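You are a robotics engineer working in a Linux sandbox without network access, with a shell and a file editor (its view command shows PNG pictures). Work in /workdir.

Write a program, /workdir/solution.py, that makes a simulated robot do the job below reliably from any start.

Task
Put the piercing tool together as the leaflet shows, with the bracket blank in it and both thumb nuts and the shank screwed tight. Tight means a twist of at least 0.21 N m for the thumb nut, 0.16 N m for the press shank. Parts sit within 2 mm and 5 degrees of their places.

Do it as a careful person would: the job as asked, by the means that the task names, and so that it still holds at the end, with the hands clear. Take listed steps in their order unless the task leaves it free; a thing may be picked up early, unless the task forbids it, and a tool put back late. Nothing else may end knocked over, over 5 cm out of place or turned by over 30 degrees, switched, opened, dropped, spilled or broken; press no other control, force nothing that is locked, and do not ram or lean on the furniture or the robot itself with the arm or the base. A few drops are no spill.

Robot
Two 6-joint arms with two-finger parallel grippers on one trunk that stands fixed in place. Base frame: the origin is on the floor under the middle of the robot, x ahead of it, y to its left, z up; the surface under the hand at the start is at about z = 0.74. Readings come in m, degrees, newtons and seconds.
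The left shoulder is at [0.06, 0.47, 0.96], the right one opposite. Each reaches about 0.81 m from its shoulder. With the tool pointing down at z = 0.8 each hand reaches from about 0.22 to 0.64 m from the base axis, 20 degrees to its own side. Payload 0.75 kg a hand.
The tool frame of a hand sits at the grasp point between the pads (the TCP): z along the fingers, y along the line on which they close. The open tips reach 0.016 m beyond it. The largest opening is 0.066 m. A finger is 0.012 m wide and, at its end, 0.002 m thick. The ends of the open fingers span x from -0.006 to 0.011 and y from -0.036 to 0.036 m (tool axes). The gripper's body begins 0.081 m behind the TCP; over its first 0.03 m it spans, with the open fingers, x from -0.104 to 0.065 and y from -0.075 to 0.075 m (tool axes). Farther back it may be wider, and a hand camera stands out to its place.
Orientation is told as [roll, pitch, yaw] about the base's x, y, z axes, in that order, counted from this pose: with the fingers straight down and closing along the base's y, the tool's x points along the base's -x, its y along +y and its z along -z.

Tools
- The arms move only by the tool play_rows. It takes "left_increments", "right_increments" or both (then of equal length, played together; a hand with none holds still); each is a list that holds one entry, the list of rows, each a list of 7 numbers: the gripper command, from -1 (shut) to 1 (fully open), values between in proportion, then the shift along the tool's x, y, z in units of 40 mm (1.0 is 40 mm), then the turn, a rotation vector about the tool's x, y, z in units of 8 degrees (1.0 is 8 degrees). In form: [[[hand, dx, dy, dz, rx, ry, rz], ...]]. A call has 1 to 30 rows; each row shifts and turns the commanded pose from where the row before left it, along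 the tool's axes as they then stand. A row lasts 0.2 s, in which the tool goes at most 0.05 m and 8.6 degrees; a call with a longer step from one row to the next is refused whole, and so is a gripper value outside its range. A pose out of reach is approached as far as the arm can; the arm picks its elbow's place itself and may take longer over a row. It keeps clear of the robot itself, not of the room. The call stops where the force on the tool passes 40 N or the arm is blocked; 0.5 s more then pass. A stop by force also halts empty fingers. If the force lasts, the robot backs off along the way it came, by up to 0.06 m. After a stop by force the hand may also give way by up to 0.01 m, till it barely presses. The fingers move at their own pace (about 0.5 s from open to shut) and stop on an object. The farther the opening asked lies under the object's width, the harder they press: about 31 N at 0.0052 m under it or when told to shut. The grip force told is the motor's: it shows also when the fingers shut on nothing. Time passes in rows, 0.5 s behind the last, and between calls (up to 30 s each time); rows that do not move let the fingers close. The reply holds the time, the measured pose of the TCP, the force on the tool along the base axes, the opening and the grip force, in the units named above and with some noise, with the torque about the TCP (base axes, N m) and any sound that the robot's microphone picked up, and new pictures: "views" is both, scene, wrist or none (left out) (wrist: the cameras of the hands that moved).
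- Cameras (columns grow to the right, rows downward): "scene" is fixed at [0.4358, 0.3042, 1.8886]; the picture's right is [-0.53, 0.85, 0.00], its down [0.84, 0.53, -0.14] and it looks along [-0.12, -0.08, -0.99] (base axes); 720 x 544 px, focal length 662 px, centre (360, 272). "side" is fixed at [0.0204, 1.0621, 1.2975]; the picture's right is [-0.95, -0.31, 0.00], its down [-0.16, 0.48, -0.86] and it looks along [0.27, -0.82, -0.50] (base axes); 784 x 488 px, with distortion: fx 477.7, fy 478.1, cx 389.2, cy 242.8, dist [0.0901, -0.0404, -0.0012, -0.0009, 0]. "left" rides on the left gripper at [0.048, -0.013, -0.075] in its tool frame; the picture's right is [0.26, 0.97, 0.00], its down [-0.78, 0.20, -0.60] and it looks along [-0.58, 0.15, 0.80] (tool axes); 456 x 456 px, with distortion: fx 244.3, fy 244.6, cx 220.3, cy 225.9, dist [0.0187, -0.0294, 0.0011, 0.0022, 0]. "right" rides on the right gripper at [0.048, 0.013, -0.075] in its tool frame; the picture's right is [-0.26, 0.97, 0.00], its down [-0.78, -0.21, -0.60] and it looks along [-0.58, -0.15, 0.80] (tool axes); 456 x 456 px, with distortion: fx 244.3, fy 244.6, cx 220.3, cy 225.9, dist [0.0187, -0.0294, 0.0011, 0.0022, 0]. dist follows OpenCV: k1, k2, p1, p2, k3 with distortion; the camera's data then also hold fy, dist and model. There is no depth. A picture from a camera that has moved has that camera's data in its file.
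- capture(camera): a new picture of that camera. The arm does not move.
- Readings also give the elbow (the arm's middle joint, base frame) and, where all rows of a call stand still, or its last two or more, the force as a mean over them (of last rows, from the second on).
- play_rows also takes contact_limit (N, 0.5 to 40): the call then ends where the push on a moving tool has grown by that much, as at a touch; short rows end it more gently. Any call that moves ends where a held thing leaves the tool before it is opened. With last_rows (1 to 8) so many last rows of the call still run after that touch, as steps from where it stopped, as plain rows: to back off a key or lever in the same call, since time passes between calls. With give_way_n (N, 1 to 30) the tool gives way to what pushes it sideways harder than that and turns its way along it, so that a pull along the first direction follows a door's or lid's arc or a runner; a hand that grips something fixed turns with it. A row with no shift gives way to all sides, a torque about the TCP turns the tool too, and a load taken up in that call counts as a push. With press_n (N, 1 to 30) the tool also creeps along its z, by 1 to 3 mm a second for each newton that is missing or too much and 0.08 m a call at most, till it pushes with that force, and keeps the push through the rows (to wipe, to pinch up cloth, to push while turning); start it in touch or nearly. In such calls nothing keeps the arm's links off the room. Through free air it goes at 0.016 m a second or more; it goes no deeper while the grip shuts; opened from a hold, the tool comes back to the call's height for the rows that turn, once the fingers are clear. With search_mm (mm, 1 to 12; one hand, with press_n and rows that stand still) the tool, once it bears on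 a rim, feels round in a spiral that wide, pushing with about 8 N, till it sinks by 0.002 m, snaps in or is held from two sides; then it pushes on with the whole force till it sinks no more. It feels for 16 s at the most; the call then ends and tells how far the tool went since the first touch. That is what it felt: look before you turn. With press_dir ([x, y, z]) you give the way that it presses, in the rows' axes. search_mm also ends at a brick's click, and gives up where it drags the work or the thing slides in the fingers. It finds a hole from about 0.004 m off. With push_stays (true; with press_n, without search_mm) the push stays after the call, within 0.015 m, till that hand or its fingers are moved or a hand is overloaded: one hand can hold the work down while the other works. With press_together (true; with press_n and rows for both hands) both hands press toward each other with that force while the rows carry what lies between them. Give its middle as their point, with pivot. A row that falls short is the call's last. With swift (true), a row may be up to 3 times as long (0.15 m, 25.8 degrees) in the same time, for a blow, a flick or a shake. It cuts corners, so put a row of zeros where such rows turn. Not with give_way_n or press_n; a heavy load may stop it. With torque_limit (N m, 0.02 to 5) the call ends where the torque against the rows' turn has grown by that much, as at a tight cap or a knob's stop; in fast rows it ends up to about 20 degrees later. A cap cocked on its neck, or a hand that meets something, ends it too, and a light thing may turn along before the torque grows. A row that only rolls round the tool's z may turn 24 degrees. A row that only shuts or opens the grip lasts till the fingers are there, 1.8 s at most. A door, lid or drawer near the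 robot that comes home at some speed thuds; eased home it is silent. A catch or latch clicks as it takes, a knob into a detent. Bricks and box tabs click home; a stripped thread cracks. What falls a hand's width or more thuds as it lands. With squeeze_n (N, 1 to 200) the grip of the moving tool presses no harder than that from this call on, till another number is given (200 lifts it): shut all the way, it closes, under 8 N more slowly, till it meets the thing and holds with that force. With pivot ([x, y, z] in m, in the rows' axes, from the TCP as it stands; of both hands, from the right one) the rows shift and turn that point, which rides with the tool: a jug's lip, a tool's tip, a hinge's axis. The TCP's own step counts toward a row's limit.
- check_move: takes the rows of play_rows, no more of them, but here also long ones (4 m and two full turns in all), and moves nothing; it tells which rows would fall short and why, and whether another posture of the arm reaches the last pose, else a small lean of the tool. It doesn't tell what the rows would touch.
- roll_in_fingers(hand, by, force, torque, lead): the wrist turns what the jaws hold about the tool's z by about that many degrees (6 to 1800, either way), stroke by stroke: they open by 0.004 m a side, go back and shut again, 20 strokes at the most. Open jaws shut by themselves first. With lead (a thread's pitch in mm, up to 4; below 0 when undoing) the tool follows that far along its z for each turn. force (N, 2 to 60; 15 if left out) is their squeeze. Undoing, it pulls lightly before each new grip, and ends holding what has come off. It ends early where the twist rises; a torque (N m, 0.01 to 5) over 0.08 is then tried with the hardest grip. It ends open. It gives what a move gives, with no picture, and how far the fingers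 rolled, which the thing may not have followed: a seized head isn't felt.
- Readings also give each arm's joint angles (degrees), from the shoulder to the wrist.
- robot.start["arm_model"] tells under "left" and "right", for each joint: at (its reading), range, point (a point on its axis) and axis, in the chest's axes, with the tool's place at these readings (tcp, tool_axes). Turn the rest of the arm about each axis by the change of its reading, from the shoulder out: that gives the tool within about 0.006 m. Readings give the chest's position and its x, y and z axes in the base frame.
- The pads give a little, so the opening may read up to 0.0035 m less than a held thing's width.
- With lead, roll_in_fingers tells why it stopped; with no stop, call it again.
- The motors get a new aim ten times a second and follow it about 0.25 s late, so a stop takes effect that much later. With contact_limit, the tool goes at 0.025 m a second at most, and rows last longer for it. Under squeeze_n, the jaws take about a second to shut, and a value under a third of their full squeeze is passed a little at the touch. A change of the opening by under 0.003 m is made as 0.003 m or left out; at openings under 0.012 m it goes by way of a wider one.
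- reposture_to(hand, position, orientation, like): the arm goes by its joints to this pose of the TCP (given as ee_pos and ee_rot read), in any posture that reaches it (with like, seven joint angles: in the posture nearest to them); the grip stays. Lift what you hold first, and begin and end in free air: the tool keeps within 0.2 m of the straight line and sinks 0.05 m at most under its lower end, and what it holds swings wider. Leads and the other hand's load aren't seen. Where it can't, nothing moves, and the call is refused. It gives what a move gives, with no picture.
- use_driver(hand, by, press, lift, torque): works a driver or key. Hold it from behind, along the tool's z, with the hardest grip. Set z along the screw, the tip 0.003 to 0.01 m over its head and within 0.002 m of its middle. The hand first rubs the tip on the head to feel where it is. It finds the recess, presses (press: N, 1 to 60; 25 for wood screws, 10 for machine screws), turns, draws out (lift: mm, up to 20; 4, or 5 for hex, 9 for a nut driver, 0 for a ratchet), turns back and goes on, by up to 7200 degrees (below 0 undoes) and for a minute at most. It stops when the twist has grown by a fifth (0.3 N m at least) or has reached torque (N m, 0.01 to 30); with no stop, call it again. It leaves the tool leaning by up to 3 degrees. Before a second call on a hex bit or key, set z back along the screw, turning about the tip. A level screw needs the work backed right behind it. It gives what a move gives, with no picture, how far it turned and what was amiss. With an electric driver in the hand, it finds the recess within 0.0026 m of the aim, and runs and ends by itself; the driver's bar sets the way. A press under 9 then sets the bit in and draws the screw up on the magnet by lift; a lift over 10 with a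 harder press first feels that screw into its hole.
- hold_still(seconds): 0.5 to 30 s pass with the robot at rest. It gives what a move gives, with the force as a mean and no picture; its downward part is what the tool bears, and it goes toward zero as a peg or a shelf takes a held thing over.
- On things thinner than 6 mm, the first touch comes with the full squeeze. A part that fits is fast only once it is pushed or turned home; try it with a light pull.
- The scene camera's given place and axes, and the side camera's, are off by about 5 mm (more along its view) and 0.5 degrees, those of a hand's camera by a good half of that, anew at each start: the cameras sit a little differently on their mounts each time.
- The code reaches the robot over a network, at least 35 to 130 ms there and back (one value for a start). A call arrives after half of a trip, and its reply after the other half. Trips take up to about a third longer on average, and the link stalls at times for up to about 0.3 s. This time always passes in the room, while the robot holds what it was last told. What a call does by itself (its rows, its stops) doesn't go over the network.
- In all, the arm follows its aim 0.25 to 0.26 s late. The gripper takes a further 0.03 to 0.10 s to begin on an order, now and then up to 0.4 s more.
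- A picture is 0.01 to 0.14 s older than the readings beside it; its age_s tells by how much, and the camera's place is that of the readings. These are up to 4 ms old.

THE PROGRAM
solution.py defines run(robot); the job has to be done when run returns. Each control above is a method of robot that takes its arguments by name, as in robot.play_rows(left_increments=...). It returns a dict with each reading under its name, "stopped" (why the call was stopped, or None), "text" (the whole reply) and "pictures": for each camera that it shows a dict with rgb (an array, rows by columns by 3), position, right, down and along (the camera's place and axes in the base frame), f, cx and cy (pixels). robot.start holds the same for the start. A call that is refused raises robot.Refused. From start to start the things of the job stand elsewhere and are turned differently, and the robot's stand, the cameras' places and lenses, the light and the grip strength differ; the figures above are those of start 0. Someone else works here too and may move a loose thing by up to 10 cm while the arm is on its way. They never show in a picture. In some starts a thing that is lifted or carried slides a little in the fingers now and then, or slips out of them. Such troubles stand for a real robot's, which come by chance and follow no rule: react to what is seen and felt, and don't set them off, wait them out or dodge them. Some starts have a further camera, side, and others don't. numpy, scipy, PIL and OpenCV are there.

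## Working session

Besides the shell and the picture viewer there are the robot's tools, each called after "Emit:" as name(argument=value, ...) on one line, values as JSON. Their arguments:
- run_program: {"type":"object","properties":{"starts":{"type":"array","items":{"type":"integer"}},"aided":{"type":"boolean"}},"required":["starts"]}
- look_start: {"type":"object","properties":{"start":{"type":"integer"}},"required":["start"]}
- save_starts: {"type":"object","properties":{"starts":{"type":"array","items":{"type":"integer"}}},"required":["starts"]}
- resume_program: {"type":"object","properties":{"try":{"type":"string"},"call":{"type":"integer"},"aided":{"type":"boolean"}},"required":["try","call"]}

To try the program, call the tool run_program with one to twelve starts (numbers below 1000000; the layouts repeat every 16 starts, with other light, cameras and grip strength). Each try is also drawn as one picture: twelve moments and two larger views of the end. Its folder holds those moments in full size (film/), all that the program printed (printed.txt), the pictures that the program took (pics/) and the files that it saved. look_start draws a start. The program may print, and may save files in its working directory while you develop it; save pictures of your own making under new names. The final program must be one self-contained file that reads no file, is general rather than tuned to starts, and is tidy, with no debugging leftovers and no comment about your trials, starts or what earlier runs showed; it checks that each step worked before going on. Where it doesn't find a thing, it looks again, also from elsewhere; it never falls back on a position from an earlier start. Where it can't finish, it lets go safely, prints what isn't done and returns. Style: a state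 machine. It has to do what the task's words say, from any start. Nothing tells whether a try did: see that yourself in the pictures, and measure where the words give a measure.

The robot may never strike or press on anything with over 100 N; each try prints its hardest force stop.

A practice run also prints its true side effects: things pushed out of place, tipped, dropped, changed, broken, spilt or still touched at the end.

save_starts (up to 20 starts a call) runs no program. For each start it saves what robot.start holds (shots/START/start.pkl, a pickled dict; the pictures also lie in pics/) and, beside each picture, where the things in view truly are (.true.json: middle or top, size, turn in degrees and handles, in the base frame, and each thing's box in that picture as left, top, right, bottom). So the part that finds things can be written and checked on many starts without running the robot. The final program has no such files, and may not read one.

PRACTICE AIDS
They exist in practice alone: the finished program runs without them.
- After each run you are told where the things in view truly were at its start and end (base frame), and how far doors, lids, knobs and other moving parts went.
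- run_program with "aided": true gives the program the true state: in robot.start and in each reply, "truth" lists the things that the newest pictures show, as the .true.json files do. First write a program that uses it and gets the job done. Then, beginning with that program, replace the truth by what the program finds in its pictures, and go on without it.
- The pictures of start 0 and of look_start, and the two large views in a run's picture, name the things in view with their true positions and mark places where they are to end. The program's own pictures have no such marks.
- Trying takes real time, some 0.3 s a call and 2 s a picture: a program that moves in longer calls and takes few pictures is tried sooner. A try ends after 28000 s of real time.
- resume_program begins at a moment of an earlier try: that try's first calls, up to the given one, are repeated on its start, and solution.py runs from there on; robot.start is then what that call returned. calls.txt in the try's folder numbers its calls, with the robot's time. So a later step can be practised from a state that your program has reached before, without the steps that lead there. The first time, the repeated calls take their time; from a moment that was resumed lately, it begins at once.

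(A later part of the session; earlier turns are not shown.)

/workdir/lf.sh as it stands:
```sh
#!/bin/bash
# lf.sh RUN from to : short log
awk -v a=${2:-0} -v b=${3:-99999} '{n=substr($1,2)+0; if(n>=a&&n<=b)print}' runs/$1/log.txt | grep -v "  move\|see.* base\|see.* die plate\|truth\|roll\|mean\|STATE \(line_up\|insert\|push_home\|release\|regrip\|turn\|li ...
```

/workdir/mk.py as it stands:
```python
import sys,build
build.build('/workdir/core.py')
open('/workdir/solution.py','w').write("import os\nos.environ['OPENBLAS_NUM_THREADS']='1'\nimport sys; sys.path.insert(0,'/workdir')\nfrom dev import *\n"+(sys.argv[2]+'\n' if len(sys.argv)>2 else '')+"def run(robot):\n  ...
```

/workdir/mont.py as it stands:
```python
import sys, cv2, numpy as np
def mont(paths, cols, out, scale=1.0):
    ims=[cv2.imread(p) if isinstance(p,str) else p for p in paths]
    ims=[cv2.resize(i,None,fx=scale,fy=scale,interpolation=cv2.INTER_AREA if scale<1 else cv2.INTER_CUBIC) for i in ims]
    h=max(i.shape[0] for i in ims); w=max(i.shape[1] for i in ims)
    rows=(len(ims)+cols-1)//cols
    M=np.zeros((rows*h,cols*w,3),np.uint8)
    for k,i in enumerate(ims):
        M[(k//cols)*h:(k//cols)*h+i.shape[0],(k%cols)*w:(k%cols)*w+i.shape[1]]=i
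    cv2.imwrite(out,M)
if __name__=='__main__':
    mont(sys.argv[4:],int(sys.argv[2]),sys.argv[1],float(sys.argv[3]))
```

Emit:
run_program(starts=[186,188,176,177,179,180,181,182,183,184,185,189])

```text
start 186: the program ran to its end; ended at 1779 s after 1314 calls; force stops 0; side effects: none; picture: runs/080_start186/film.png
truly, at the start (base frame, m): die plate middle [0.222, 0.321, 0.759], turned -104.0 degrees; bracket blank middle [0.459, 0.438, 0.75], turned -172.0 degrees; punch plate middle [0.389, 0.271, 0.745], turned -174.0 degrees; top plate middle [0.552, -0.322, 0.753], turned -104.0 degrees; die bush middle [0.418, 0.33, 0.747], turned -6.0 degrees; brass spacer middle [0.224, 0.052, 0.75], turned -176.0 degrees; die spring middle [0.315, 0.532, 0.759], turned -137.0 degrees; piercing punch middle [0.452, -0.183, 0.745], turned 62.0 degrees; die bush middle [0.27, 0.189, 0.747], turned 131.0 degrees; brass spacer middle [0.225, 0.551, 0.75], turned 146.0 degrees; die spring middle [0.291, 0.336, 0.759], turned -67.0 degrees; piercing punch middle [0.294, -0.163, 0.745], turned -13.0 degrees; thumb nut middle [0.263, -0.317, 0.747], turned 144.0 degrees; thumb nut middle [0.23, -0.087, 0.747], turned -137.0 degrees; press shank middle [0.442, -0.35, 0.753], turned 133.0 degrees; leaflet middle [0.586, 0.047, 0.883], turned -89.0 degrees
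truly, at the end (base frame, m): die plate middle [0.385, 0.054, 0.777], turned 90.0 degrees; bracket blank middle [0.386, 0.055, 0.782], turned -91.0 degrees; punch plate middle [0.385, 0.054, 0.821], turned -90.0 degrees; top plate middle [0.386, 0.055, 0.839], turned -90.0 degrees; die bush middle [0.385, 0.013, 0.765], turned -82.0 degrees; brass spacer middle [0.385, -0.028, 0.768], turned 4.0 degrees; die spring middle [0.386, -0.029, 0.797], turned 54.0 degrees; piercing punch middle [0.385, 0.096, 0.812], turned 123.0 degrees; die bush middle [0.386, 0.096, 0.765], turned -79.0 degrees; brass spacer middle [0.386, 0.139, 0.768], turned -50.0 degrees; die spring middle [0.386, 0.139, 0.797], turned 168.0 degrees; piercing punch middle [0.385, 0.013, 0.812], turned 100.0 degrees; thumb nut middle [0.385, -0.029, 0.848], turned 174.0 degrees; thumb nut middle [0.385, 0.139, 0.848], turned 27.0 degrees; press shank middle [0.386, 0.055, 0.863], turned 147.0 degrees
The piercing tool is together, with the nuts and the shank tight.

start 188: the program ran to its end; ended at 2058 s after 1427 calls; force stops 0; side effects: none; picture: runs/080_start188/film.png
truly, at the start (base frame, m): die plate middle [0.249, 0.217, 0.759], turned -47.0 degrees; bracket blank middle [0.247, 0.405, 0.75], turned 86.0 degrees; punch plate middle [0.546, 0.506, 0.745], turned 91.0 degrees; top plate middle [0.566, -0.219, 0.753], turned 41.0 degrees; die bush middle [0.311, 0.389, 0.747], turned -44.0 degrees; brass spacer middle [0.444, 0.56, 0.75], turned 101.0 degrees; die spring middle [0.459, 0.428, 0.759], turned 16.0 degrees; piercing punch middle [0.276, -0.125, 0.745], turned -115.0 degrees; die bush middle [0.214, 0.601, 0.747], turned 149.0 degrees;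 brass spacer middle [0.394, 0.406, 0.75], turned -11.0 degrees; die spring middle [0.362, 0.334, 0.759], turned 165.0 degrees; piercing punch middle [0.416, -0.054, 0.745], turned 159.0 degrees; thumb nut middle [0.425, -0.237, 0.747], turned 107.0 degrees; thumb nut middle [0.317, -0.052, 0.747], turned 27.0 degrees; press shank middle [0.306, -0.183, 0.753], turned 77.0 degrees; leaflet middle [0.586, 0.119, 0.883], turned -80.0 degrees
truly, at the end (base frame, m): die plate middle [0.385, 0.154, 0.777], turned 90.0 degrees; bracket blank middle [0.386, 0.154, 0.782], turned -90.0 degrees; punch plate middle [0.385, 0.156, 0.821], turned -90.0 degrees; top plate middle [0.386, 0.155, 0.839], turned 90.0 degrees; die bush middle [0.385, 0.113, 0.765], turned -118.0 degrees; brass spacer middle [0.385, 0.071, 0.768], turned 102.0 degrees; die spring middle [0.385, 0.071, 0.797], turned 113.0 degrees; piercing punch middle [0.385, 0.115, 0.812], turned 112.0 degrees; die bush middle [0.385, 0.195, 0.765], turned -167.0 degrees; brass spacer middle [0.385, 0.239, 0.768], turned -175.0 degrees; die spring middle [0.385, 0.239, 0.797], turned -157.0 degrees; piercing punch middle [0.385, 0.197, 0.812], turned 109.0 degrees; thumb nut middle [0.385, 0.239, 0.848], turned 117.0 degrees; thumb nut middle [0.385, 0.071, 0.848], turned -55.0 degrees; press shank middle [0.386, 0.155, 0.863], turned -23.0 degrees
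Trouble: the die bush has turned in the fingers
The piercing tool is together, with the nuts and the shank tight.

start 176: the program ran to its end; ended at 1835 s after 1283 calls; force stops 0; side effects: none; picture: runs/080_start176/film.png
truly, at the start (base frame, m): die plate middle [0.279, 0.358, 0.759], turned -97.0 degrees; bracket blank middle [0.284, 0.63, 0.75], turned 57.0 degrees; punch plate middle [0.507, 0.517, 0.745], turned 135.0 degrees; top plate middle [0.487, -0.025, 0.753], turned 98.0 degrees; die bush middle [0.469, 0.119, 0.747], turned 13.0 degrees; brass spacer middle [0.205, 0.263, 0.75], turned -64.0 degrees; die spring middle [0.226, 0.194, 0.759], turned -12.0 degrees; piercing punch middle [0.392, -0.214, 0.745], turned -134.0 degrees; die bush middle [0.378, 0.321, 0.747], turned 148.0 degrees; brass spacer middle [0.458, 0.28, 0.75], turned 44.0 degrees; die spring middle [0.215, 0.401, 0.759], turned -71.0 degrees; piercing punch middle [0.327, -0.165, 0.745], turned 175.0 degrees; thumb nut middle [0.301, -0.044, 0.747], turned 138.0 degrees; thumb nut middle [0.294, -0.249, 0.747], turned -115.0 degrees; press shank middle [0.284, 0.074, 0.753], turned 13.0 degrees; leaflet middle [0.613, 0.202, 0.883], turned -89.0 degrees
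truly, at the end (base frame, m): die plate middle [0.385, 0.155, 0.777], turned 90.0 degrees; bracket blank middle [0.386, 0.154, 0.782], turned -90.0 degrees; punch plate middle [0.386, 0.155, 0.821], turned 90.0 degrees; top plate middle [0.386, 0.154, 0.839], turned 90.0 degrees; die bush middle [0.385, 0.113, 0.765], turned -138.0 degrees; brass spacer middle [0.386, 0.239, 0.768], turned -49.0 degrees; die spring middle [0.385, 0.07, 0.797], turned -22.0 degrees; piercing punch middle [0.386, 0.113, 0.812], turned 117.0 degrees; die bush middle [0.385, 0.196, 0.765], turned -77.0 degrees; brass spacer middle [0.386, 0.071, 0.768], turned 23.0 degrees; die spring middle [0.385, 0.239, 0.797], turned -70.0 degrees; piercing punch middle [0.386, 0.196, 0.812], turned 111.0 degrees; thumb nut middle [0.385, 0.071, 0.848], turned 153.0 degrees; thumb nut middle [0.385, 0.239, 0.848], turned -159.0 degrees; press shank middle [0.386, 0.154, 0.863], turned 125.0 degrees
Trouble: stopped in row 8 (left hand): the held thing left the tool; the commanded pose is now the measured one
Trouble: stopped in row 6 (right hand): the held thing left the tool; the commanded pose is now the measured one
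The piercing tool is together, with the nuts and the shank tight.

start 177: the program ran to its end; ended at 1700 s after 1260 calls; force stops 0; side effects: none; picture: runs/080_start177/film.png
truly, at the start (base frame, m): die plate middle [0.242, 0.328, 0.759], turned 105.0 degrees; bracket blank middle [0.329, 0.532, 0.75], turned -178.0 degrees; punch plate middle [0.419, 0.331, 0.745], turned 14.0 degrees; top plate middle [0.486, -0.192, 0.753], turned 74.0 degrees; die bush middle [0.309, 0.42, 0.747], turned -71.0 degrees; brass spacer middle [0.496, 0.05, 0.75], turned 54.0 degrees; die spring middle [0.474, 0.148, 0.759], turned -61.0 degrees; piercing punch middle [0.254, -0.095, 0.745], turned -31.0 degrees; die bush middle [0.472, 0.429, 0.747], turned -152.0 degrees; brass spacer middle [0.277, 0.173, 0.75], turned 153.0 degrees; die spring middle [0.206, 0.114, 0.759], turned 156.0 degrees; piercing punch middle [0.353, -0.292, 0.745], turned -91.0 degrees; thumb nut middle [0.322, 0.021, 0.747], turned 81.0 degrees; thumb nut middle [0.309, -0.061, 0.747], turned -85.0 degrees; press shank middle [0.388, -0.163, 0.753], turned -101.0 degrees; leaflet middle [0.614, 0.139, 0.883], turned -89.0 degrees
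truly, at the end (base frame, m): die plate middle [0.386, 0.154, 0.777], turned -90.0 degrees; bracket blank middle [0.386, 0.154, 0.782], turned -90.0 degrees; punch plate middle [0.385, 0.154, 0.821], turned 90.0 degrees; top plate middle [0.385, 0.156, 0.839], turned 90.0 degrees; die bush middle [0.386, 0.196, 0.765], turned 35.0 degrees; brass spacer middle [0.385, 0.239, 0.768], turned -138.0 degrees; die spring middle [0.385, 0.071, 0.797], turned 35.0 degrees; piercing punch middle [0.385, 0.196, 0.812], turned 114.0 degrees; die bush middle [0.385, 0.113, 0.765], turned 115.0 degrees; brass spacer middle [0.385, 0.07, 0.768], turned -25.0 degrees; die spring middle [0.385, 0.239, 0.797], turned 156.0 degrees; piercing punch middle [0.385, 0.113, 0.812], turned 110.0 degrees; thumb nut middle [0.385, 0.071, 0.848], turned -150.0 degrees; thumb nut middle [0.385, 0.239, 0.848], turned -173.0 degrees; press shank middle [0.385, 0.156, 0.863], turned -134.0 degrees
Trouble: stopped in row 4 (left hand): the held thing left the tool; the commanded pose is now the measured one
The piercing tool is together, with the nuts and the shank tight.

start 179: the program ran to its end; ended at 1926 s after 1327 calls; force stops 0; side effects: none; picture: runs/080_start179/film.png
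truly, at the start (base frame, m): die plate middle [0.301, 0.131, 0.759], turned -122.0 degrees; bracket blank middle [0.371, 0.57, 0.75], turned 103.0 degrees; punch plate middle [0.521, 0.128, 0.745], turned -78.0 degrees; top plate middle [0.487, -0.212, 0.753], turned -94.0 degrees; die bush middle [0.548, 0.343, 0.747], turned -177.0 degrees; brass spacer middle [0.254, 0.277, 0.75], turned 62.0 degrees; die spring middle [0.492, 0.445, 0.759], turned 156.0 degrees; piercing punch middle [0.371, -0.053, 0.745], turned -71.0 degrees; die bush middle [0.326, 0.265, 0.747], turned -112.0 degrees; brass spacer middle [0.447, 0.283, 0.75], turned 70.0 degrees; die spring middle [0.401, 0.288, 0.759], turned -31.0 degrees; piercing punch middle [0.675, -0.182, 0.745], turned 8.0 degrees; thumb nut middle [0.265, -0.035, 0.747], turned 95.0 degrees; thumb nut middle [0.305, -0.171, 0.747], turned -42.0 degrees; press shank middle [0.602, -0.143, 0.753], turned 77.0 degrees; leaflet middle [0.664, 0.135, 0.883], turned -89.0 degrees
truly, at the end (base frame, m): die plate middle [0.435, 0.104, 0.777], turned -90.0 degrees; bracket blank middle [0.435, 0.104, 0.782], turned -90.0 degrees; punch plate middle [0.435, 0.105, 0.821], turned -90.0 degrees; top plate middle [0.436, 0.106, 0.839], turned -90.0 degrees; die bush middle [0.435, 0.063, 0.765], turned -118.0 degrees; brass spacer middle [0.436, 0.189, 0.768], turned -67.0 degrees; die spring middle [0.435, 0.188, 0.797], turned -23.0 degrees; piercing punch middle [0.435, 0.064, 0.812], turned 115.0 degrees; die bush middle [0.435, 0.146, 0.765], turned -7.0 degrees; brass spacer middle [0.434, 0.021, 0.768], turned -126.0 degrees; die spring middle [0.435, 0.021, 0.797], turned 53.0 degrees; piercing punch middle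 [0.435, 0.146, 0.812], turned 102.0 degrees; thumb nut middle [0.435, 0.021, 0.848], turned 71.0 degrees; thumb nut middle [0.435, 0.189, 0.848], turned -79.0 degrees; press shank middle [0.436, 0.105, 0.863], turned 173.0 degrees
Trouble: the fingers miss the press shank
The piercing tool is together, with the nuts and the shank tight.

start 180: the program ran to its end; ended at 2043 s after 1438 calls; force stops 0; side effects: none; picture: runs/080_start180/film.png
truly, at the start (base frame, m): die plate middle [0.368, 0.407, 0.759], turned -60.0 degrees; bracket blank middle [0.43, 0.62, 0.75], turned -165.0 degrees; punch plate middle [0.526, 0.524, 0.745], turned -90.0 degrees; top plate middle [0.582, -0.186, 0.753], turned 45.0 degrees; die bush middle [0.372, 0.192, 0.747], turned -133.0 degrees; brass spacer middle [0.339, 0.112, 0.75], turned -133.0 degrees; die spring middle [0.611, 0.393, 0.759], turned -169.0 degrees; piercing punch middle [0.451, -0.14, 0.745], turned -29.0 degrees; die bush middle [0.413, 0.061, 0.747], turned 177.0 degrees; brass spacer middle [0.389, 0.249, 0.75], turned -92.0 degrees; die spring middle [0.299, 0.552, 0.759], turned 152.0 degrees; piercing punch middle [0.431, -0.016, 0.745], turned -50.0 degrees; thumb nut middle [0.369, -0.01, 0.747], turned 167.0 degrees; thumb nut middle [0.585, 0.098, 0.747], turned -44.0 degrees; press shank middle [0.336, -0.147, 0.753], turned 72.0 degrees
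truly, at the end (base frame, m): die plate middle [0.486, 0.204, 0.777], turned 90.0 degrees; bracket blank middle [0.486, 0.205, 0.782], turned -90.0 degrees; punch plate middle [0.485, 0.205, 0.821], turned 90.0 degrees; top plate middle [0.486, 0.204, 0.839], turned -90.0 degrees; die bush middle [0.486, 0.246, 0.765], turned -43.0 degrees; brass spacer middle [0.485, 0.12, 0.768], turned 155.0 degrees; die spring middle [0.485, 0.121, 0.797], turned 158.0 degrees; piercing punch middle [0.485, 0.163, 0.812], turned 77.0 degrees; die bush middle [0.486, 0.163, 0.765], turned 83.0 degrees; brass spacer middle [0.485, 0.288, 0.768], turned 45.0 degrees; die spring middle [0.485, 0.288, 0.797], turned 155.0 degrees; piercing punch middle [0.486, 0.246, 0.812], turned 117.0 degrees; thumb nut middle [0.485, 0.121, 0.848], turned -178.0 degrees; thumb nut middle [0.485, 0.289, 0.848], turned -60.0 degrees; press shank middle [0.486, 0.204, 0.863], turned -95.0 degrees
Trouble: stopped in row 4 (left hand): the held thing left the tool; the commanded pose is now the measured one
Trouble: the brass spacer has left the fingers
Trouble: stopped in row 6 (left hand): the held thing left the tool; the commanded pose is now the measured one
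Trouble: stopped in row 12 (right hand): the held thing left the tool; the commanded pose is now the measured one
The piercing tool is together, with the nuts and the shank tight.

start 181: the program ran to its end; ended at 2229 s after 1492 calls; force stops 0; side effects: none; picture: runs/080_start181/film.png
truly, at the start (base frame, m): die plate middle [0.394, 0.415, 0.759], turned -179.0 degrees; bracket blank middle [0.449, 0.646, 0.75], turned -106.0 degrees; punch plate middle [0.587, 0.437, 0.745], turned -91.0 degrees; top plate middle [0.579, -0.225, 0.753], turned 102.0 degrees; die bush middle [0.306, 0.199, 0.747], turned 28.0 degrees; brass spacer middle [0.575, 0.232, 0.75], turned -73.0 degrees; die spring middle [0.402, 0.251, 0.759], turned 43.0 degrees; piercing punch middle [0.577, 0.139, 0.745], turned -141.0 degrees; die bush middle [0.457, 0.315, 0.747], turned -17.0 degrees; brass spacer middle [0.495, 0.411, 0.75], turned 127.0 degrees; die spring middle [0.511, 0.345, 0.759], turned -114.0 degrees; piercing punch middle [0.374, 0.032, 0.745], turned 17.0 degrees; thumb nut middle [0.378, -0.128, 0.747], turned 144.0 degrees; thumb nut middle [0.485, -0.255, 0.747], turned -152.0 degrees; press shank middle [0.408, -0.287, 0.753], turned 12.0 degrees; leaflet middle [0.714, 0.155, 0.883], turned -90.0 degrees
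truly, at the end (base frame, m): die plate middle [0.486, 0.154, 0.777], turned -90.0 degrees; bracket blank middle [0.485, 0.154, 0.782], turned -90.0 degrees; punch plate middle [0.485, 0.155, 0.821], turned 90.0 degrees; top plate middle [0.486, 0.154, 0.839], turned -90.0 degrees; die bush middle [0.486, 0.195, 0.765], turned 117.0 degrees; brass spacer middle [0.485, 0.239, 0.768], turned 69.0 degrees; die spring middle [0.486, 0.239, 0.797], turned 42.0 degrees; piercing punch middle [0.485, 0.114, 0.812], turned 28.0 degrees; die bush middle [0.485, 0.113, 0.765], turned -174.0 degrees; brass spacer middle [0.485, 0.07, 0.768], turned 23.0 degrees; die spring middle [0.486, 0.071, 0.797], turned 66.0 degrees; piercing punch middle [0.485, 0.196, 0.812], turned 114.0 degrees; thumb nut middle [0.485, 0.071, 0.848], turned -135.0 degrees; thumb nut middle [0.485, 0.239, 0.848], turned 118.0 degrees; press shank middle [0.486, 0.154, 0.863], turned -108.0 degrees
Trouble: stopped in row 20 (left hand): the held thing left the tool; the commanded pose is now the measured one
Trouble: the piercing punch has turned in the fingers
Trouble: stopped in row 6 (left hand): the held thing left the tool; the commanded pose is now the measured one
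The piercing tool is together, with the nuts and the shank tight.

start 182: the program ran to its end; ended at 2044 s after 1469 calls; force stops 0; side effects: none; picture: runs/080_start182/film.png
truly, at the start (base frame, m): die plate middle [0.286, 0.175, 0.759], turned -45.0 degrees; bracket blank middle [0.483, 0.333, 0.75], turned 89.0 degrees; punch plate middle [0.455, 0.558, 0.745], turned -10.0 degrees; top plate middle [0.48, -0.355, 0.753], turned -175.0 degrees; die bush middle [0.511, -0.025, 0.747], turned 35.0 degrees; brass spacer middle [0.365, -0.055, 0.75], turned -121.0 degrees; die spring middle [0.417, 0.372, 0.759], turned 73.0 degrees; piercing punch middle [0.46, -0.248, 0.745], turned 165.0 degrees; die bush middle [0.245, 0.326, 0.747], turned 29.0 degrees; brass spacer middle [0.392, 0.325, 0.75], turned 115.0 degrees; die spring middle [0.325, 0.422, 0.759], turned 108.0 degrees; piercing punch middle [0.342, 0.07, 0.745], turned -7.0 degrees; thumb nut middle [0.345, -0.134, 0.747], turned -30.0 degrees; thumb nut middle [0.298, -0.047, 0.747], turned 126.0 degrees; press shank middle [0.602, -0.179, 0.753], turned -157.0 degrees; leaflet middle [0.64, 0.077, 0.883], turned -92.0 degrees
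truly, at the end (base frame, m): die plate middle [0.436, 0.105, 0.777], turned 90.0 degrees; bracket blank middle [0.435, 0.106, 0.782], turned -90.0 degrees; punch plate middle [0.435, 0.104, 0.821], turned 90.0 degrees; top plate middle [0.436, 0.105, 0.839], turned 90.0 degrees; die bush middle [0.435, 0.146, 0.765], turned 23.0 degrees; brass spacer middle [0.436, 0.189, 0.768], turned -91.0 degrees; die spring middle [0.435, 0.021, 0.797], turned 155.0 degrees; piercing punch middle [0.435, 0.063, 0.812], turned 97.0 degrees; die bush middle [0.436, 0.064, 0.765], turned -77.0 degrees; brass spacer middle [0.435, 0.02, 0.768], turned 22.0 degrees; die spring middle [0.436, 0.189, 0.797], turned -68.0 degrees; piercing punch middle [0.435, 0.146, 0.812], turned 112.0 degrees; thumb nut middle [0.435, 0.189, 0.848], turned -92.0 degrees; thumb nut middle [0.435, 0.021, 0.848], turned -106.0 degrees; press shank middle [0.436, 0.105, 0.863], turned -165.0 degrees
Trouble: stopped in row 8 (left hand): the held thing left the tool; the commanded pose is now the measured one
Trouble: stopped in row 5 (right hand): the held thing left the tool; the commanded pose is now the measured one
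Trouble: the fingers miss the thumb nut
The piercing tool is together, with the nuts and the shank tight.

start 183: the program ran to its end; ended at 1749 s after 1282 calls; force stops 0; side effects: none; picture: runs/080_start183/film.png
truly, at the start (base frame, m): die plate middle [0.459, 0.454, 0.759], turned 13.0 degrees; bracket blank middle [0.471, 0.625, 0.75], turned -68.0 degrees; punch plate middle [0.686, 0.543, 0.745], turned -115.0 degrees; top plate middle [0.691, -0.19, 0.753], turned 74.0 degrees; die bush middle [0.284, 0.478, 0.747], turned 89.0 degrees; brass spacer middle [0.419, 0.212, 0.75], turned -65.0 degrees; die spring middle [0.579, 0.224, 0.759], turned -134.0 degrees; piercing punch middle [0.32, 0.121, 0.745], turned 70.0 degrees; die bush middle [0.615, 0.374, 0.747], turned 108.0 degrees; brass spacer middle [0.357, 0.281, 0.75], turned -25.0 degrees; die spring middle [0.58, 0.141, 0.759], turned 148.0 degrees; piercing punch middle [0.593, 0.073, 0.745], turned 127.0 degrees; thumb nut middle [0.473, -0.198, 0.747], turned 80.0 degrees; thumb nut middle [0.308, 0.019, 0.747], turned -99.0 degrees; press shank middle [0.383, 0.082, 0.753], turned 74.0 degrees
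truly, at the end (base frame, m): die plate middle [0.486, 0.155, 0.777], turned 90.0 degrees; bracket blank middle [0.485, 0.154, 0.782], turned -90.0 degrees; punch plate middle [0.486, 0.154, 0.821], turned 90.0 degrees; top plate middle [0.485, 0.155, 0.839], turned -90.0 degrees; die bush middle [0.485, 0.196, 0.765], turned 178.0 degrees; brass spacer middle [0.485, 0.071, 0.768], turned -79.0 degrees; die spring middle [0.485, 0.071, 0.797], turned -24.0 degrees; piercing punch middle [0.485, 0.196, 0.812], turned 122.0 degrees; die bush middle [0.485, 0.113, 0.765], turned 168.0 degrees; brass spacer middle [0.486, 0.239, 0.768], turned 6.0 degrees; die spring middle [0.486, 0.239, 0.797], turned 159.0 degrees; piercing punch middle [0.485, 0.113, 0.812], turned 113.0 degrees; thumb nut middle [0.485, 0.239, 0.848], turned -91.0 degrees; thumb nut middle [0.485, 0.071, 0.848], turned 155.0 degrees; press shank middle [0.485, 0.155, 0.863], turned -179.0 degrees
The piercing tool is together, with the nuts and the shank tight.

start 184: the program ran to its end; ended at 2492 s after 1305 calls; force stops 1, the hardest at 40 N; side effects: none; picture: runs/080_start184/film.png
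truly, at the start (base frame, m): die plate middle [0.289, 0.289, 0.759], turned 82.0 degrees; bracket blank middle [0.366, 0.445, 0.75], turned 168.0 degrees; punch plate middle [0.514, 0.378, 0.745], turned -75.0 degrees; top plate middle [0.617, -0.26, 0.753], turned 31.0 degrees; die bush middle [0.527, 0.248, 0.747], turned -102.0 degrees; brass spacer middle [0.259, 0.147, 0.75], turned -173.0 degrees; die spring middle [0.247, 0.454, 0.759], turned -144.0 degrees; piercing punch middle [0.49, 0.056, 0.745], turned 162.0 degrees; die bush middle [0.546, 0.023, 0.747], turned 97.0 degrees; brass spacer middle [0.375, 0.279, 0.75], turned -105.0 degrees; die spring middle [0.624, 0.444, 0.759], turned 118.0 degrees; piercing punch middle [0.293, 0.077, 0.745], turned -57.0 degrees; thumb nut middle [0.545, 0.15, 0.747], turned 170.0 degrees; thumb nut middle [0.416, -0.356, 0.747], turned -58.0 degrees; press shank middle [0.412, -0.255, 0.753], turned -47.0 degrees; leaflet middle [0.665, 0.129, 0.883], turned -92.0 degrees
truly, at the end (base frame, m): die plate middle [0.435, 0.105, 0.777], turned -90.0 degrees; bracket blank middle [0.435, 0.104, 0.782], turned -90.0 degrees; punch plate middle [0.435, 0.105, 0.821], turned 90.0 degrees; top plate middle [0.434, 0.105, 0.839], turned 90.0 degrees; brass spacer middle [0.435, 0.021, 0.768], turned 8.0 degrees; die spring middle [0.434, 0.189, 0.797], turned 19.0 degrees; piercing punch middle [0.435, 0.147, 0.812], turned 103.0 degrees; die bush middle [0.435, 0.146, 0.765], turned 126.0 degrees; brass spacer middle [0.435, 0.189, 0.768], turned 112.0 degrees; die spring middle [0.434, 0.021, 0.797], turned -135.0 degrees; piercing punch middle [0.435, 0.064, 0.812], turned 83.0 degrees; thumb nut middle [0.592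, 0.057, 0.756], turned 104.0 degrees; thumb nut middle [0.435, 0.021, 0.848], turned -60.0 degrees; press shank middle [0.412, -0.255, 0.753], turned -47.0 degrees
Trouble: stopped in row 1 (left hand): the held thing left the tool; the commanded pose is now the measured one
Trouble: stopped in row 4 (left hand): the force on the tool passed its limit at 40 N (the readings are from after the stop); the commanded pose is now the measured one
Not done: thumb nut on the left, press shank

start 185: the program ran to its end; ended at 2099 s after 1379 calls; force stops 0; side effects: none; picture: runs/080_start185/film.png
truly, at the start (base frame, m): die plate middle [0.267, -0.016, 0.759], turned -94.0 degrees; bracket blank middle [0.375, 0.532, 0.75], turned -13.0 degrees; punch plate middle [0.457, 0.372, 0.745], turned -163.0 degrees; top plate middle [0.497, -0.042, 0.753], turned -103.0 degrees; die bush middle [0.387, -0.04, 0.747], turned -1.0 degrees; brass spacer middle [0.344, -0.057, 0.75], turned 93.0 degrees; die spring middle [0.424, 0.282, 0.759], turned 134.0 degrees; piercing punch middle [0.587, -0.169, 0.745], turned -74.0 degrees; die bush middle [0.463, 0.459, 0.747], turned -76.0 degrees; brass spacer middle [0.301, 0.23, 0.75], turned 16.0 degrees; die spring middle [0.509, 0.258, 0.759], turned 116.0 degrees; piercing punch middle [0.323, 0.126, 0.745], turned -166.0 degrees; thumb nut middle [0.438, -0.21, 0.747], turned -170.0 degrees; thumb nut middle [0.332, -0.187, 0.747], turned -101.0 degrees; press shank middle [0.685, -0.217, 0.753], turned -66.0 degrees; leaflet middle [0.664, 0.105, 0.883], turned -90.0 degrees
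truly, at the end (base frame, m): die plate middle [0.436, 0.104, 0.777], turned -90.0 degrees; bracket blank middle [0.435, 0.104, 0.782], turned -91.0 degrees; punch plate middle [0.436, 0.105, 0.821], turned -90.0 degrees; top plate middle [0.435, 0.105, 0.839], turned 90.0 degrees; die bush middle [0.435, 0.145, 0.765], turned -76.0 degrees; brass spacer middle [0.435, 0.02, 0.768], turned 95.0 degrees; die spring middle [0.435, 0.189, 0.797], turned 44.0 degrees; piercing punch middle [0.435, 0.146, 0.812], turned 111.0 degrees; die bush middle [0.435, 0.064, 0.765], turned -167.0 degrees; brass spacer middle [0.436, 0.189, 0.768], turned -114.0 degrees; die spring middle [0.435, 0.021, 0.797], turned -138.0 degrees; piercing punch middle [0.435, 0.064, 0.812], turned 81.0 degrees; thumb nut middle [0.435, 0.189, 0.848], turned 127.0 degrees; thumb nut middle [0.435, 0.021, 0.848], turned -45.0 degrees; press shank middle [0.435, 0.105, 0.863], turned 169.0 degrees
The piercing tool is together, with the nuts and the shank tight.

start 189: the program ran to its end; ended at 1740 s after 1257 calls; force stops 0; side effects: none; picture: runs/080_start189/film.png
truly, at the start (base frame, m): die plate middle [0.262, 0.121, 0.759], turned 100.0 degrees; bracket blank middle [0.252, 0.488, 0.75], turned -98.0 degrees; punch plate middle [0.49, 0.32, 0.745], turned -89.0 degrees; top plate middle [0.496, -0.344, 0.753], turned 91.0 degrees; die bush middle [0.298, 0.322, 0.747], turned 89.0 degrees; brass spacer middle [0.394, 0.304, 0.75], turned -100.0 degrees; die spring middle [0.431, 0.243, 0.759], turned 9.0 degrees; piercing punch middle [0.479, -0.143, 0.745], turned -169.0 degrees; die bush middle [0.22, 0.252, 0.747], turned -112.0 degrees;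 brass spacer middle [0.468, 0.061, 0.75], turned -70.0 degrees; die spring middle [0.341, 0.215, 0.759], turned -8.0 degrees; piercing punch middle [0.326, -0.316, 0.745], turned 23.0 degrees; thumb nut middle [0.29, -0.106, 0.747], turned -50.0 degrees; thumb nut middle [0.323, -0.253, 0.747], turned -176.0 degrees; press shank middle [0.482, -0.048, 0.753], turned 124.0 degrees; leaflet middle [0.616, 0.053, 0.883], turned -89.0 degrees
truly, at the end (base frame, m): die plate middle [0.386, 0.054, 0.777], turned -90.0 degrees; bracket blank middle [0.385, 0.054, 0.782], turned -90.0 degrees; punch plate middle [0.386, 0.055, 0.821], turned -90.0 degrees; top plate middle [0.386, 0.056, 0.839], turned -90.0 degrees; die bush middle [0.386, 0.013, 0.765], turned 24.0 degrees; brass spacer middle [0.385, -0.029, 0.768], turned 63.0 degrees; die spring middle [0.385, -0.029, 0.797], turned 143.0 degrees; piercing punch middle [0.385, 0.096, 0.812], turned 116.0 degrees; die bush middle [0.385, 0.095, 0.765], turned 155.0 degrees; brass spacer middle [0.386, 0.139, 0.768], turned 51.0 degrees; die spring middle [0.386, 0.139, 0.797], turned -82.0 degrees; piercing punch middle [0.386, 0.013, 0.812], turned 99.0 degrees; thumb nut middle [0.385, -0.029, 0.848], turned -12.0 degrees; thumb nut middle [0.385, 0.139, 0.848], turned 126.0 degrees; press shank middle [0.386, 0.056, 0.863], turned 129.0 degrees
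The piercing tool is together, with the nuts and the shank tight.
```

View /workdir/runs/080_start184/film.png

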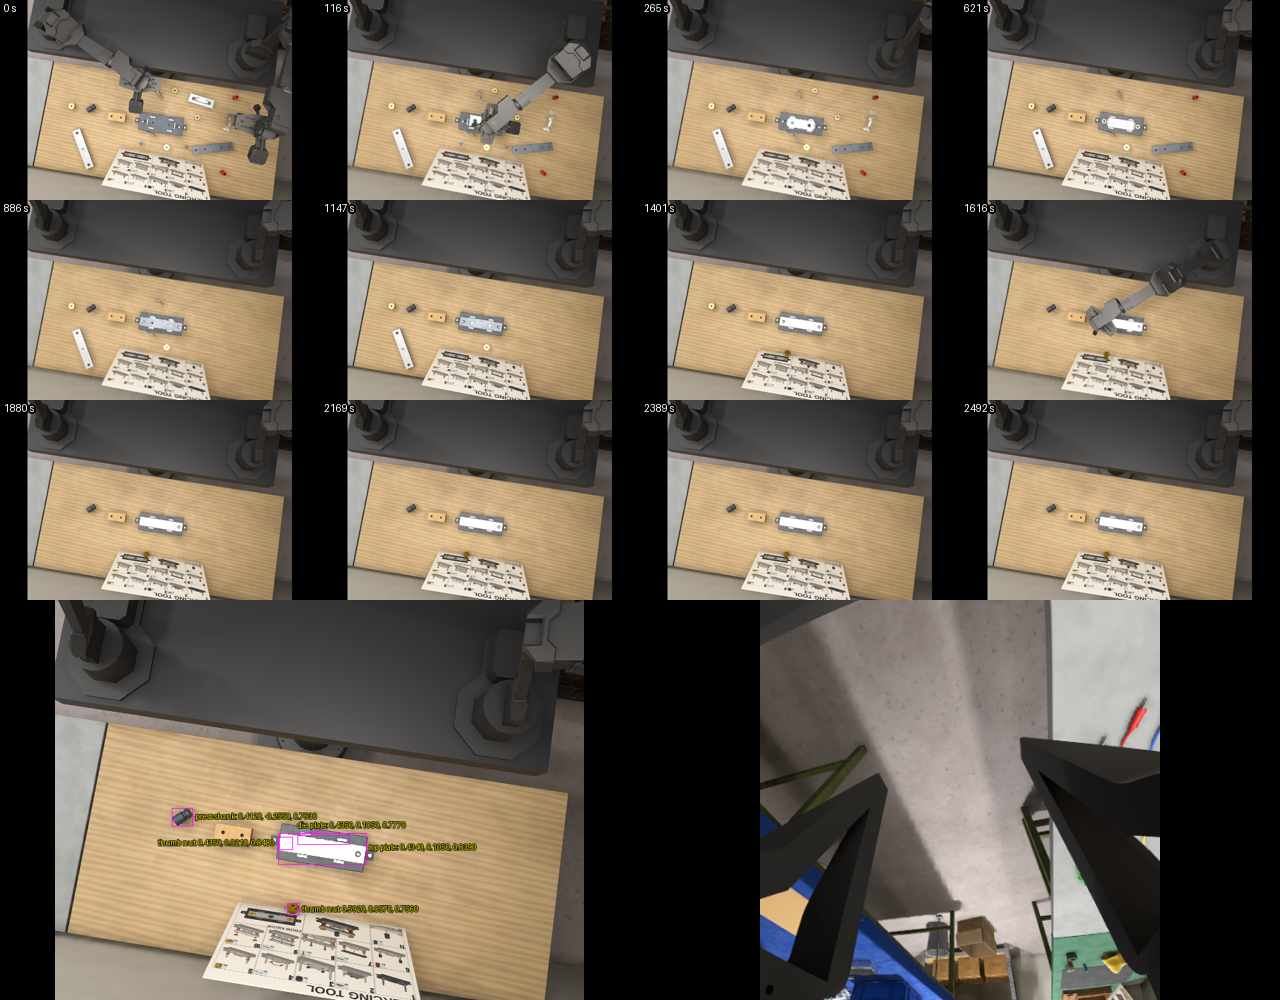

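```bash
cd /workdir/runs/080_start184 && ls; ls film; ls pics | grep png | wc -l; grep -n -i "stopped\|left the tool" calls.txt | cut -c1-220 | tail -20; tail -3 calls.txt | cut -c1-300
```

```text
calls.txt
film
film.png
pics
printed.txt
solution.py
00_0s.png
01_116s.png
02_265s.png
03_621s.png
04_886s.png
05_1147s.png
06_1401s.png
07_1616s.png
08_1880s.png
09_2169s.png
10_2389s.png
11_2492s.png
270
1303 2490.8 s play_rows
1304 2491.6 s reposture_to
1305 2491.7 s capture
```

```bash
cd /workdir && cat m.py; cat rs.py; cat lq.sh; R=runs/080_start184; python m.py 3 2 $R/film/04_886s.png:200,260,520,544 $R/film/05_1147s.png:200,260,520,544 $R/film/06_1401s.png:200,260,520,544 $R/film/07_1616s.png:200,260,520,544 $R/film/08_1880s.png:200,260,520,544 $R/film/11_2492s.png:200,260,520,544; awk '$2>1140 && $2<1620' $R/calls.txt | awk '{printf "%s:%s:%s ", $1,int($2),substr($4,1,3)}'; ls $R/pics | grep png | tail -160 | tr '\n' ' '
```

```text
import sys,cv2,os
from mont import mont
# m.py cols scale item[:x0,y0,x1,y1] ...
if os.path.exists('v/a.png'): os.remove('v/a.png')
I=[]
for a in sys.argv[3:]:
    p,_,b=a.partition(':');i=cv2.imread(p if '.' in p else f'v/e{p}.png')
    if b: x0,y0,x1,y1=map(int,b.split(','));i=i[y0:y1,x0:x1]
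    I.append(i)
mont(I,int(sys.argv[1]),'v/a.png',float(sys.argv[2]))
# rs.py RUN CALL [earlier view id, kind name]: prepares a resume at the first checkpoint at or after CALL
import sys,glob,os,subprocess
run,call=sys.argv[1],int(sys.argv[2])
C=sorted((int(os.path.basename(f)[1:].split('_')[0]),os.path.getmtime(f),f) for f in glob.glob(f'/workdir/runs/{run}/w/c*.pk'))
n,_,f=next(c for c in C if c[0]>=call)
hook=''
if len(sys.argv)>4: hook=f"    job.earlier=({sys.argv[4]},view_at('{run}',{sys.argv[3]})[1].picture)\n"
until=os.environ.get('UNTIL',"len(j.steps)<N[0]")
subprocess.run(['python','mk.py',f"resume='{f}',hook=hook,until=lambda j,n:{until},"+os.environ.get('MORE',''),f"N=[0]\ndef hook(job):\n    N[0]=len(job.steps)\n"+hook])
print(n,os.path.basename(f))
#!/bin/bash
# lq.sh RUN from to : key events
./lf.sh $1 ${2:-0} ${3:-99999} | grep "STATE\|DROP\|LANDED\|plan\|adopt\|PRINT\|survey.*(\|reject\|fallen\|DONE\|EXC" | grep -v "STATE \(choose\|pick\|check\)"
647:1144:pla 648:1145:rep 649:1146:pla 650:1146:cap 651:1154:pla 652:1155:pla 653:1156:pla 654:1158:pla 655:1159:pla 656:1160:pla 657:1161:pla 658:1162:pla 659:1163:pla 660:1164:pla 661:1165:pla 662:1166:pla 663:1167:pla 664:1168:pla 665:1168:pla 666:1170:pla 667:1172:pla 668:1173:pla 669:1178:pla 670:1179:pla 671:1180:pla 672:1181:pla 673:1183:pla 674:1184:pla 675:1186:pla 676:1187:pla 677:1188:pla 678:1189:pla 679:1196:pla 680:1197:pla 681:1198:rep 682:1199:pla 683:1199:cap 684:1206:pla 685:1209:pla 686:1210:pla 687:1211:pla 688:1213:pla 689:1214:pla 690:1215:pla 691:1216:pla 692:1217:pla 693:1218:pla 694:1219:pla 695:1221:pla 696:1222:pla 697:1223:pla 698:1224:pla 699:1227:pla 700:1228:pla 701:1229:pla 702:1230:pla 703:1231:pla 704:1232:pla 705:1232:pla 706:1234:pla 707:1235:pla 708:1236:pla 709:1237:pla 710:1238:pla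 711:1239:pla 712:1240:pla 713:1241:pla 714:1243:pla 715:1244:pla 716:1246:pla 717:1248:pla 718:1250:pla 719:1251:pla 720:1252:pla 721:1254:pla 722:1257:pla 723:1258:pla 724:1265:pla 725:1266:rep 726:1267:pla 727:1267:cap 728:1275:pla 729:1278:pla 730:1279:pla 731:1281:pla 732:1282:pla 733:1283:pla 734:1284:pla 735:1285:pla 736:1286:pla 737:1287:pla 738:1289:pla 739:1289:pla 740:1297:pla 741:1298:pla 742:1299:pla 743:1300:pla 744:1300:rep 745:1301:pla 746:1302:rep 747:1309:pla 748:1310:pla 749:1311:rep 750:1312:pla 751:1312:cap 752:1320:pla 753:1324:pla 754:1324:pla 755:1335:pla 756:1336:pla 757:1343:pla 758:1344:pla 759:1345:pla 760:1352:pla 761:1353:pla 762:1354:rep 763:1354:cap 764:1357:pla 765:1363:pla 766:1365:pla 767:1366:pla 768:1367:pla 769:1368:pla 770:1369:pla 771:1370:pla 772:1371:pla 773:1372:pla 774:1373:pla 775:1375:pla 776:1376:pla 777:1378:pla 778:1382:pla 779:1383:pla 780:1384:pla 781:1385:pla 782:1388:pla 783:1388:rep 784:1389:pla 785:1390:rep 786:1397:pla 787:1398:pla 788:1399:rep 789:1400:pla 790:1401:cap 791:1403:pla 792:1410:pla 793:1411:pla 794:1412:pla 795:1414:pla 796:1415:pla 797:1416:pla 798:1416:pla 799:1417:pla 800:1418:pla 801:1419:pla 802:1421:pla 803:1422:pla 804:1423:pla 805:1425:pla 806:1426:pla 807:1430:pla 808:1431:pla 809:1433:pla 810:1434:pla 811:1441:pla 812:1442:pla 813:1443:rep 814:1443:cap 815:1453:pla 816:1456:pla 817:1457:pla 818:1468:pla 819:1469:pla 820:1475:pla 821:1476:pla 822:1477:pla 823:1484:pla 824:1486:pla 825:1486:rep 826:1487:cap 827:1493:pla 828:1494:pla 829:1496:pla 830:1497:pla 831:1498:pla 832:1499:pla 833:1500:pla 834:1501:pla 835:1502:pla 836:1503:pla 837:1504:pla 838:1505:pla 839:1506:pla 840:1506:pla 841:1507:pla 842:1508:pla 843:1510:pla 844:1511:pla 845:1515:pla 846:1516:pla 847:1517:pla 848:1518:pla 849:1519:pla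 850:1520:pla 851:1522:pla 852:1523:pla 853:1524:pla 854:1531:pla 855:1532:pla 856:1533:rep 857:1534:pla 858:1534:cap 859:1541:pla 860:1544:pla 861:1544:pla 862:1546:pla 863:1548:pla 864:1548:pla 865:1549:pla 866:1550:pla 867:1552:pla 868:1553:pla 869:1554:pla 870:1554:pla 871:1555:pla 872:1556:pla 873:1557:pla 874:1558:pla 875:1559:pla 876:1562:pla 877:1563:pla 878:1564:pla 879:1565:pla 880:1566:pla 881:1567:pla 882:1568:pla 883:1569:pla 884:1570:pla 885:1571:pla 886:1572:pla 887:1573:pla 888:1575:pla 889:1576:pla 890:1577:pla 891:1578:pla 892:1580:pla 893:1582:pla 894:1583:pla 895:1584:pla 896:1584:pla 897:1585:pla 898:1586:pla 899:1587:pla 900:1588:pla 901:1589:pla 902:1590:pla 903:1590:pla 904:1591:pla 905:1592:pla 906:1596:pla 907:1597:pla 908:1598:pla 909:1599:pla 910:1600:pla 911:1601:pla 912:1602:pla 913:1602:pla 914:1603:pla 915:1604:pla 916:1605:pla 917:1606:pla 918:1607:pla 919:1607:pla 920:1608:pla 921:1609:pla 922:1610:pla 923:1611:pla 924:1612:pla 925:1613:pla 926:1613:pla 927:1614:pla 928:1615:pla 929:1616:pla 930:1617:pla 1346_scene.png 1348_left.png 1350_left.png 1352_left.png 1355_scene.png 136_left.png 141_left.png 145_left.png 148_left.png 161_scene.png 164_left.png 176_left.png 179_left.png 181_left.png 185_left.png 190_left.png 192_left.png 199_left.png 205_left.png 210_scene.png 212_left.png 218_left.png 222_left.png 225_left.png 229_left.png 238_left.png 246_left.png 251_scene.png 253_left.png 256_scene.png 258_left.png 260_left.png 264_left.png 267_scene.png 269_left.png 275_left.png 278_left.png 282_left.png 289_left.png 307_left.png 312_scene.png 314_right.png 317_scene.png 319_left.png 322_scene.png 324_left.png 331_left.png 334_left.png 336_left.png 340_left.png 346_left.png 364_left.png 368_scene.png 370_left.png 376_left.png 384_left.png 387_left.png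 389_left.png 395_left.png 403_left.png 419_left.png 424_scene.png 426_left.png 432_left.png 436_left.png 438_left.png 439_left.png 443_left.png 447_left.png 463_left.png 467_scene.png 469_left.png 477_left.png 480_left.png 481_left.png 483_left.png 485_left.png 494_left.png 510_left.png 514_scene.png 517_left.png 524_left.png 529_left.png 531_left.png 544_scene.png 547_left.png 552_left.png 557_left.png 559_left.png 568_left.png 578_left.png 583_scene.png 587_left.png 590_left.png 604_left.png 608_scene.png 611_left.png 613_left.png 615_left.png 619_scene.png 623_left.png 631_left.png 639_left.png 642_left.png 653_scene.png 656_left.png 666_left.png 669_left.png 671_left.png 673_left.png 682_left.png 690_left.png 695_scene.png 698_right.png 705_right.png 713_right.png 715_right.png 728_scene.png 731_left.png 739_left.png 742_left.png 743_left.png 745_left.png 754_left.png 768_left.png 773_scene.png 776_left.png 782_left.png 785_left.png 797_scene.png 800_left.png 802_left.png 804_left.png 805_left.png 809_scene.png 813_left.png 816_left.png 836_scene.png 840_left.png 845_left.png 856_left.png 860_scene.png 863_left.png 865_left.png 867_left.png 868_left.png 872_scene.png 874_right.png 883_right.png 890_right.png 892_right.png 904_scene.png 907_left.png 914_left.png 921_left.png 923_left.png 929_left.png 936_left.png 953_left.png 979_left.png 
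```

View /workdir/v/a.png

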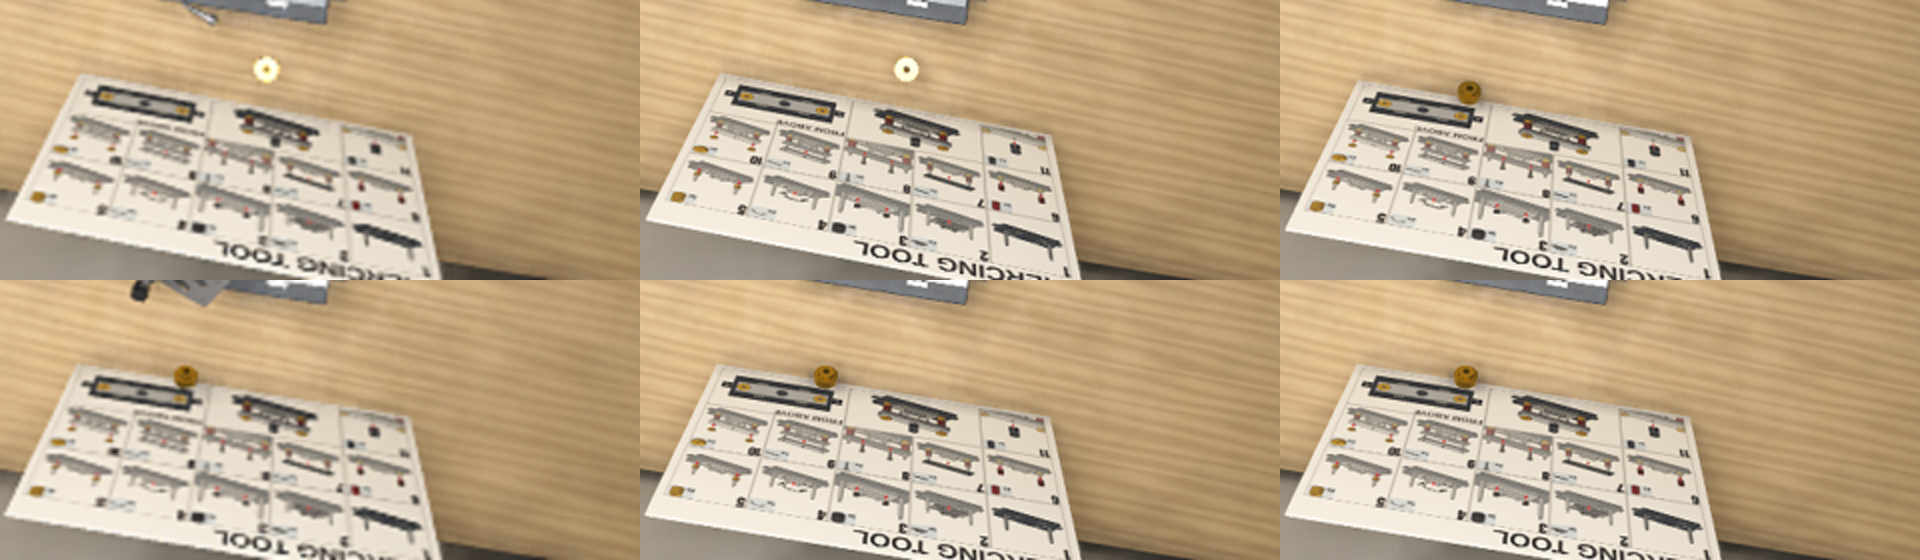

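```bash
cd /workdir && R=runs/080_start184/pics; S=":150,150,606,544"; python m.py 4 1 $R/773_scene.png$S $R/776_left.png $R/782_left.png $R/785_left.png $R/797_scene.png$S $R/800_left.png $R/802_left.png $R/804_left.png $R/809_scene.png$S $R/813_left.png $R/816_left.png $R/836_scene.png$S $R/840_left.png $R/845_left.png $R/856_left.png $R/860_scene.png$S
```

```text
(no output)
```

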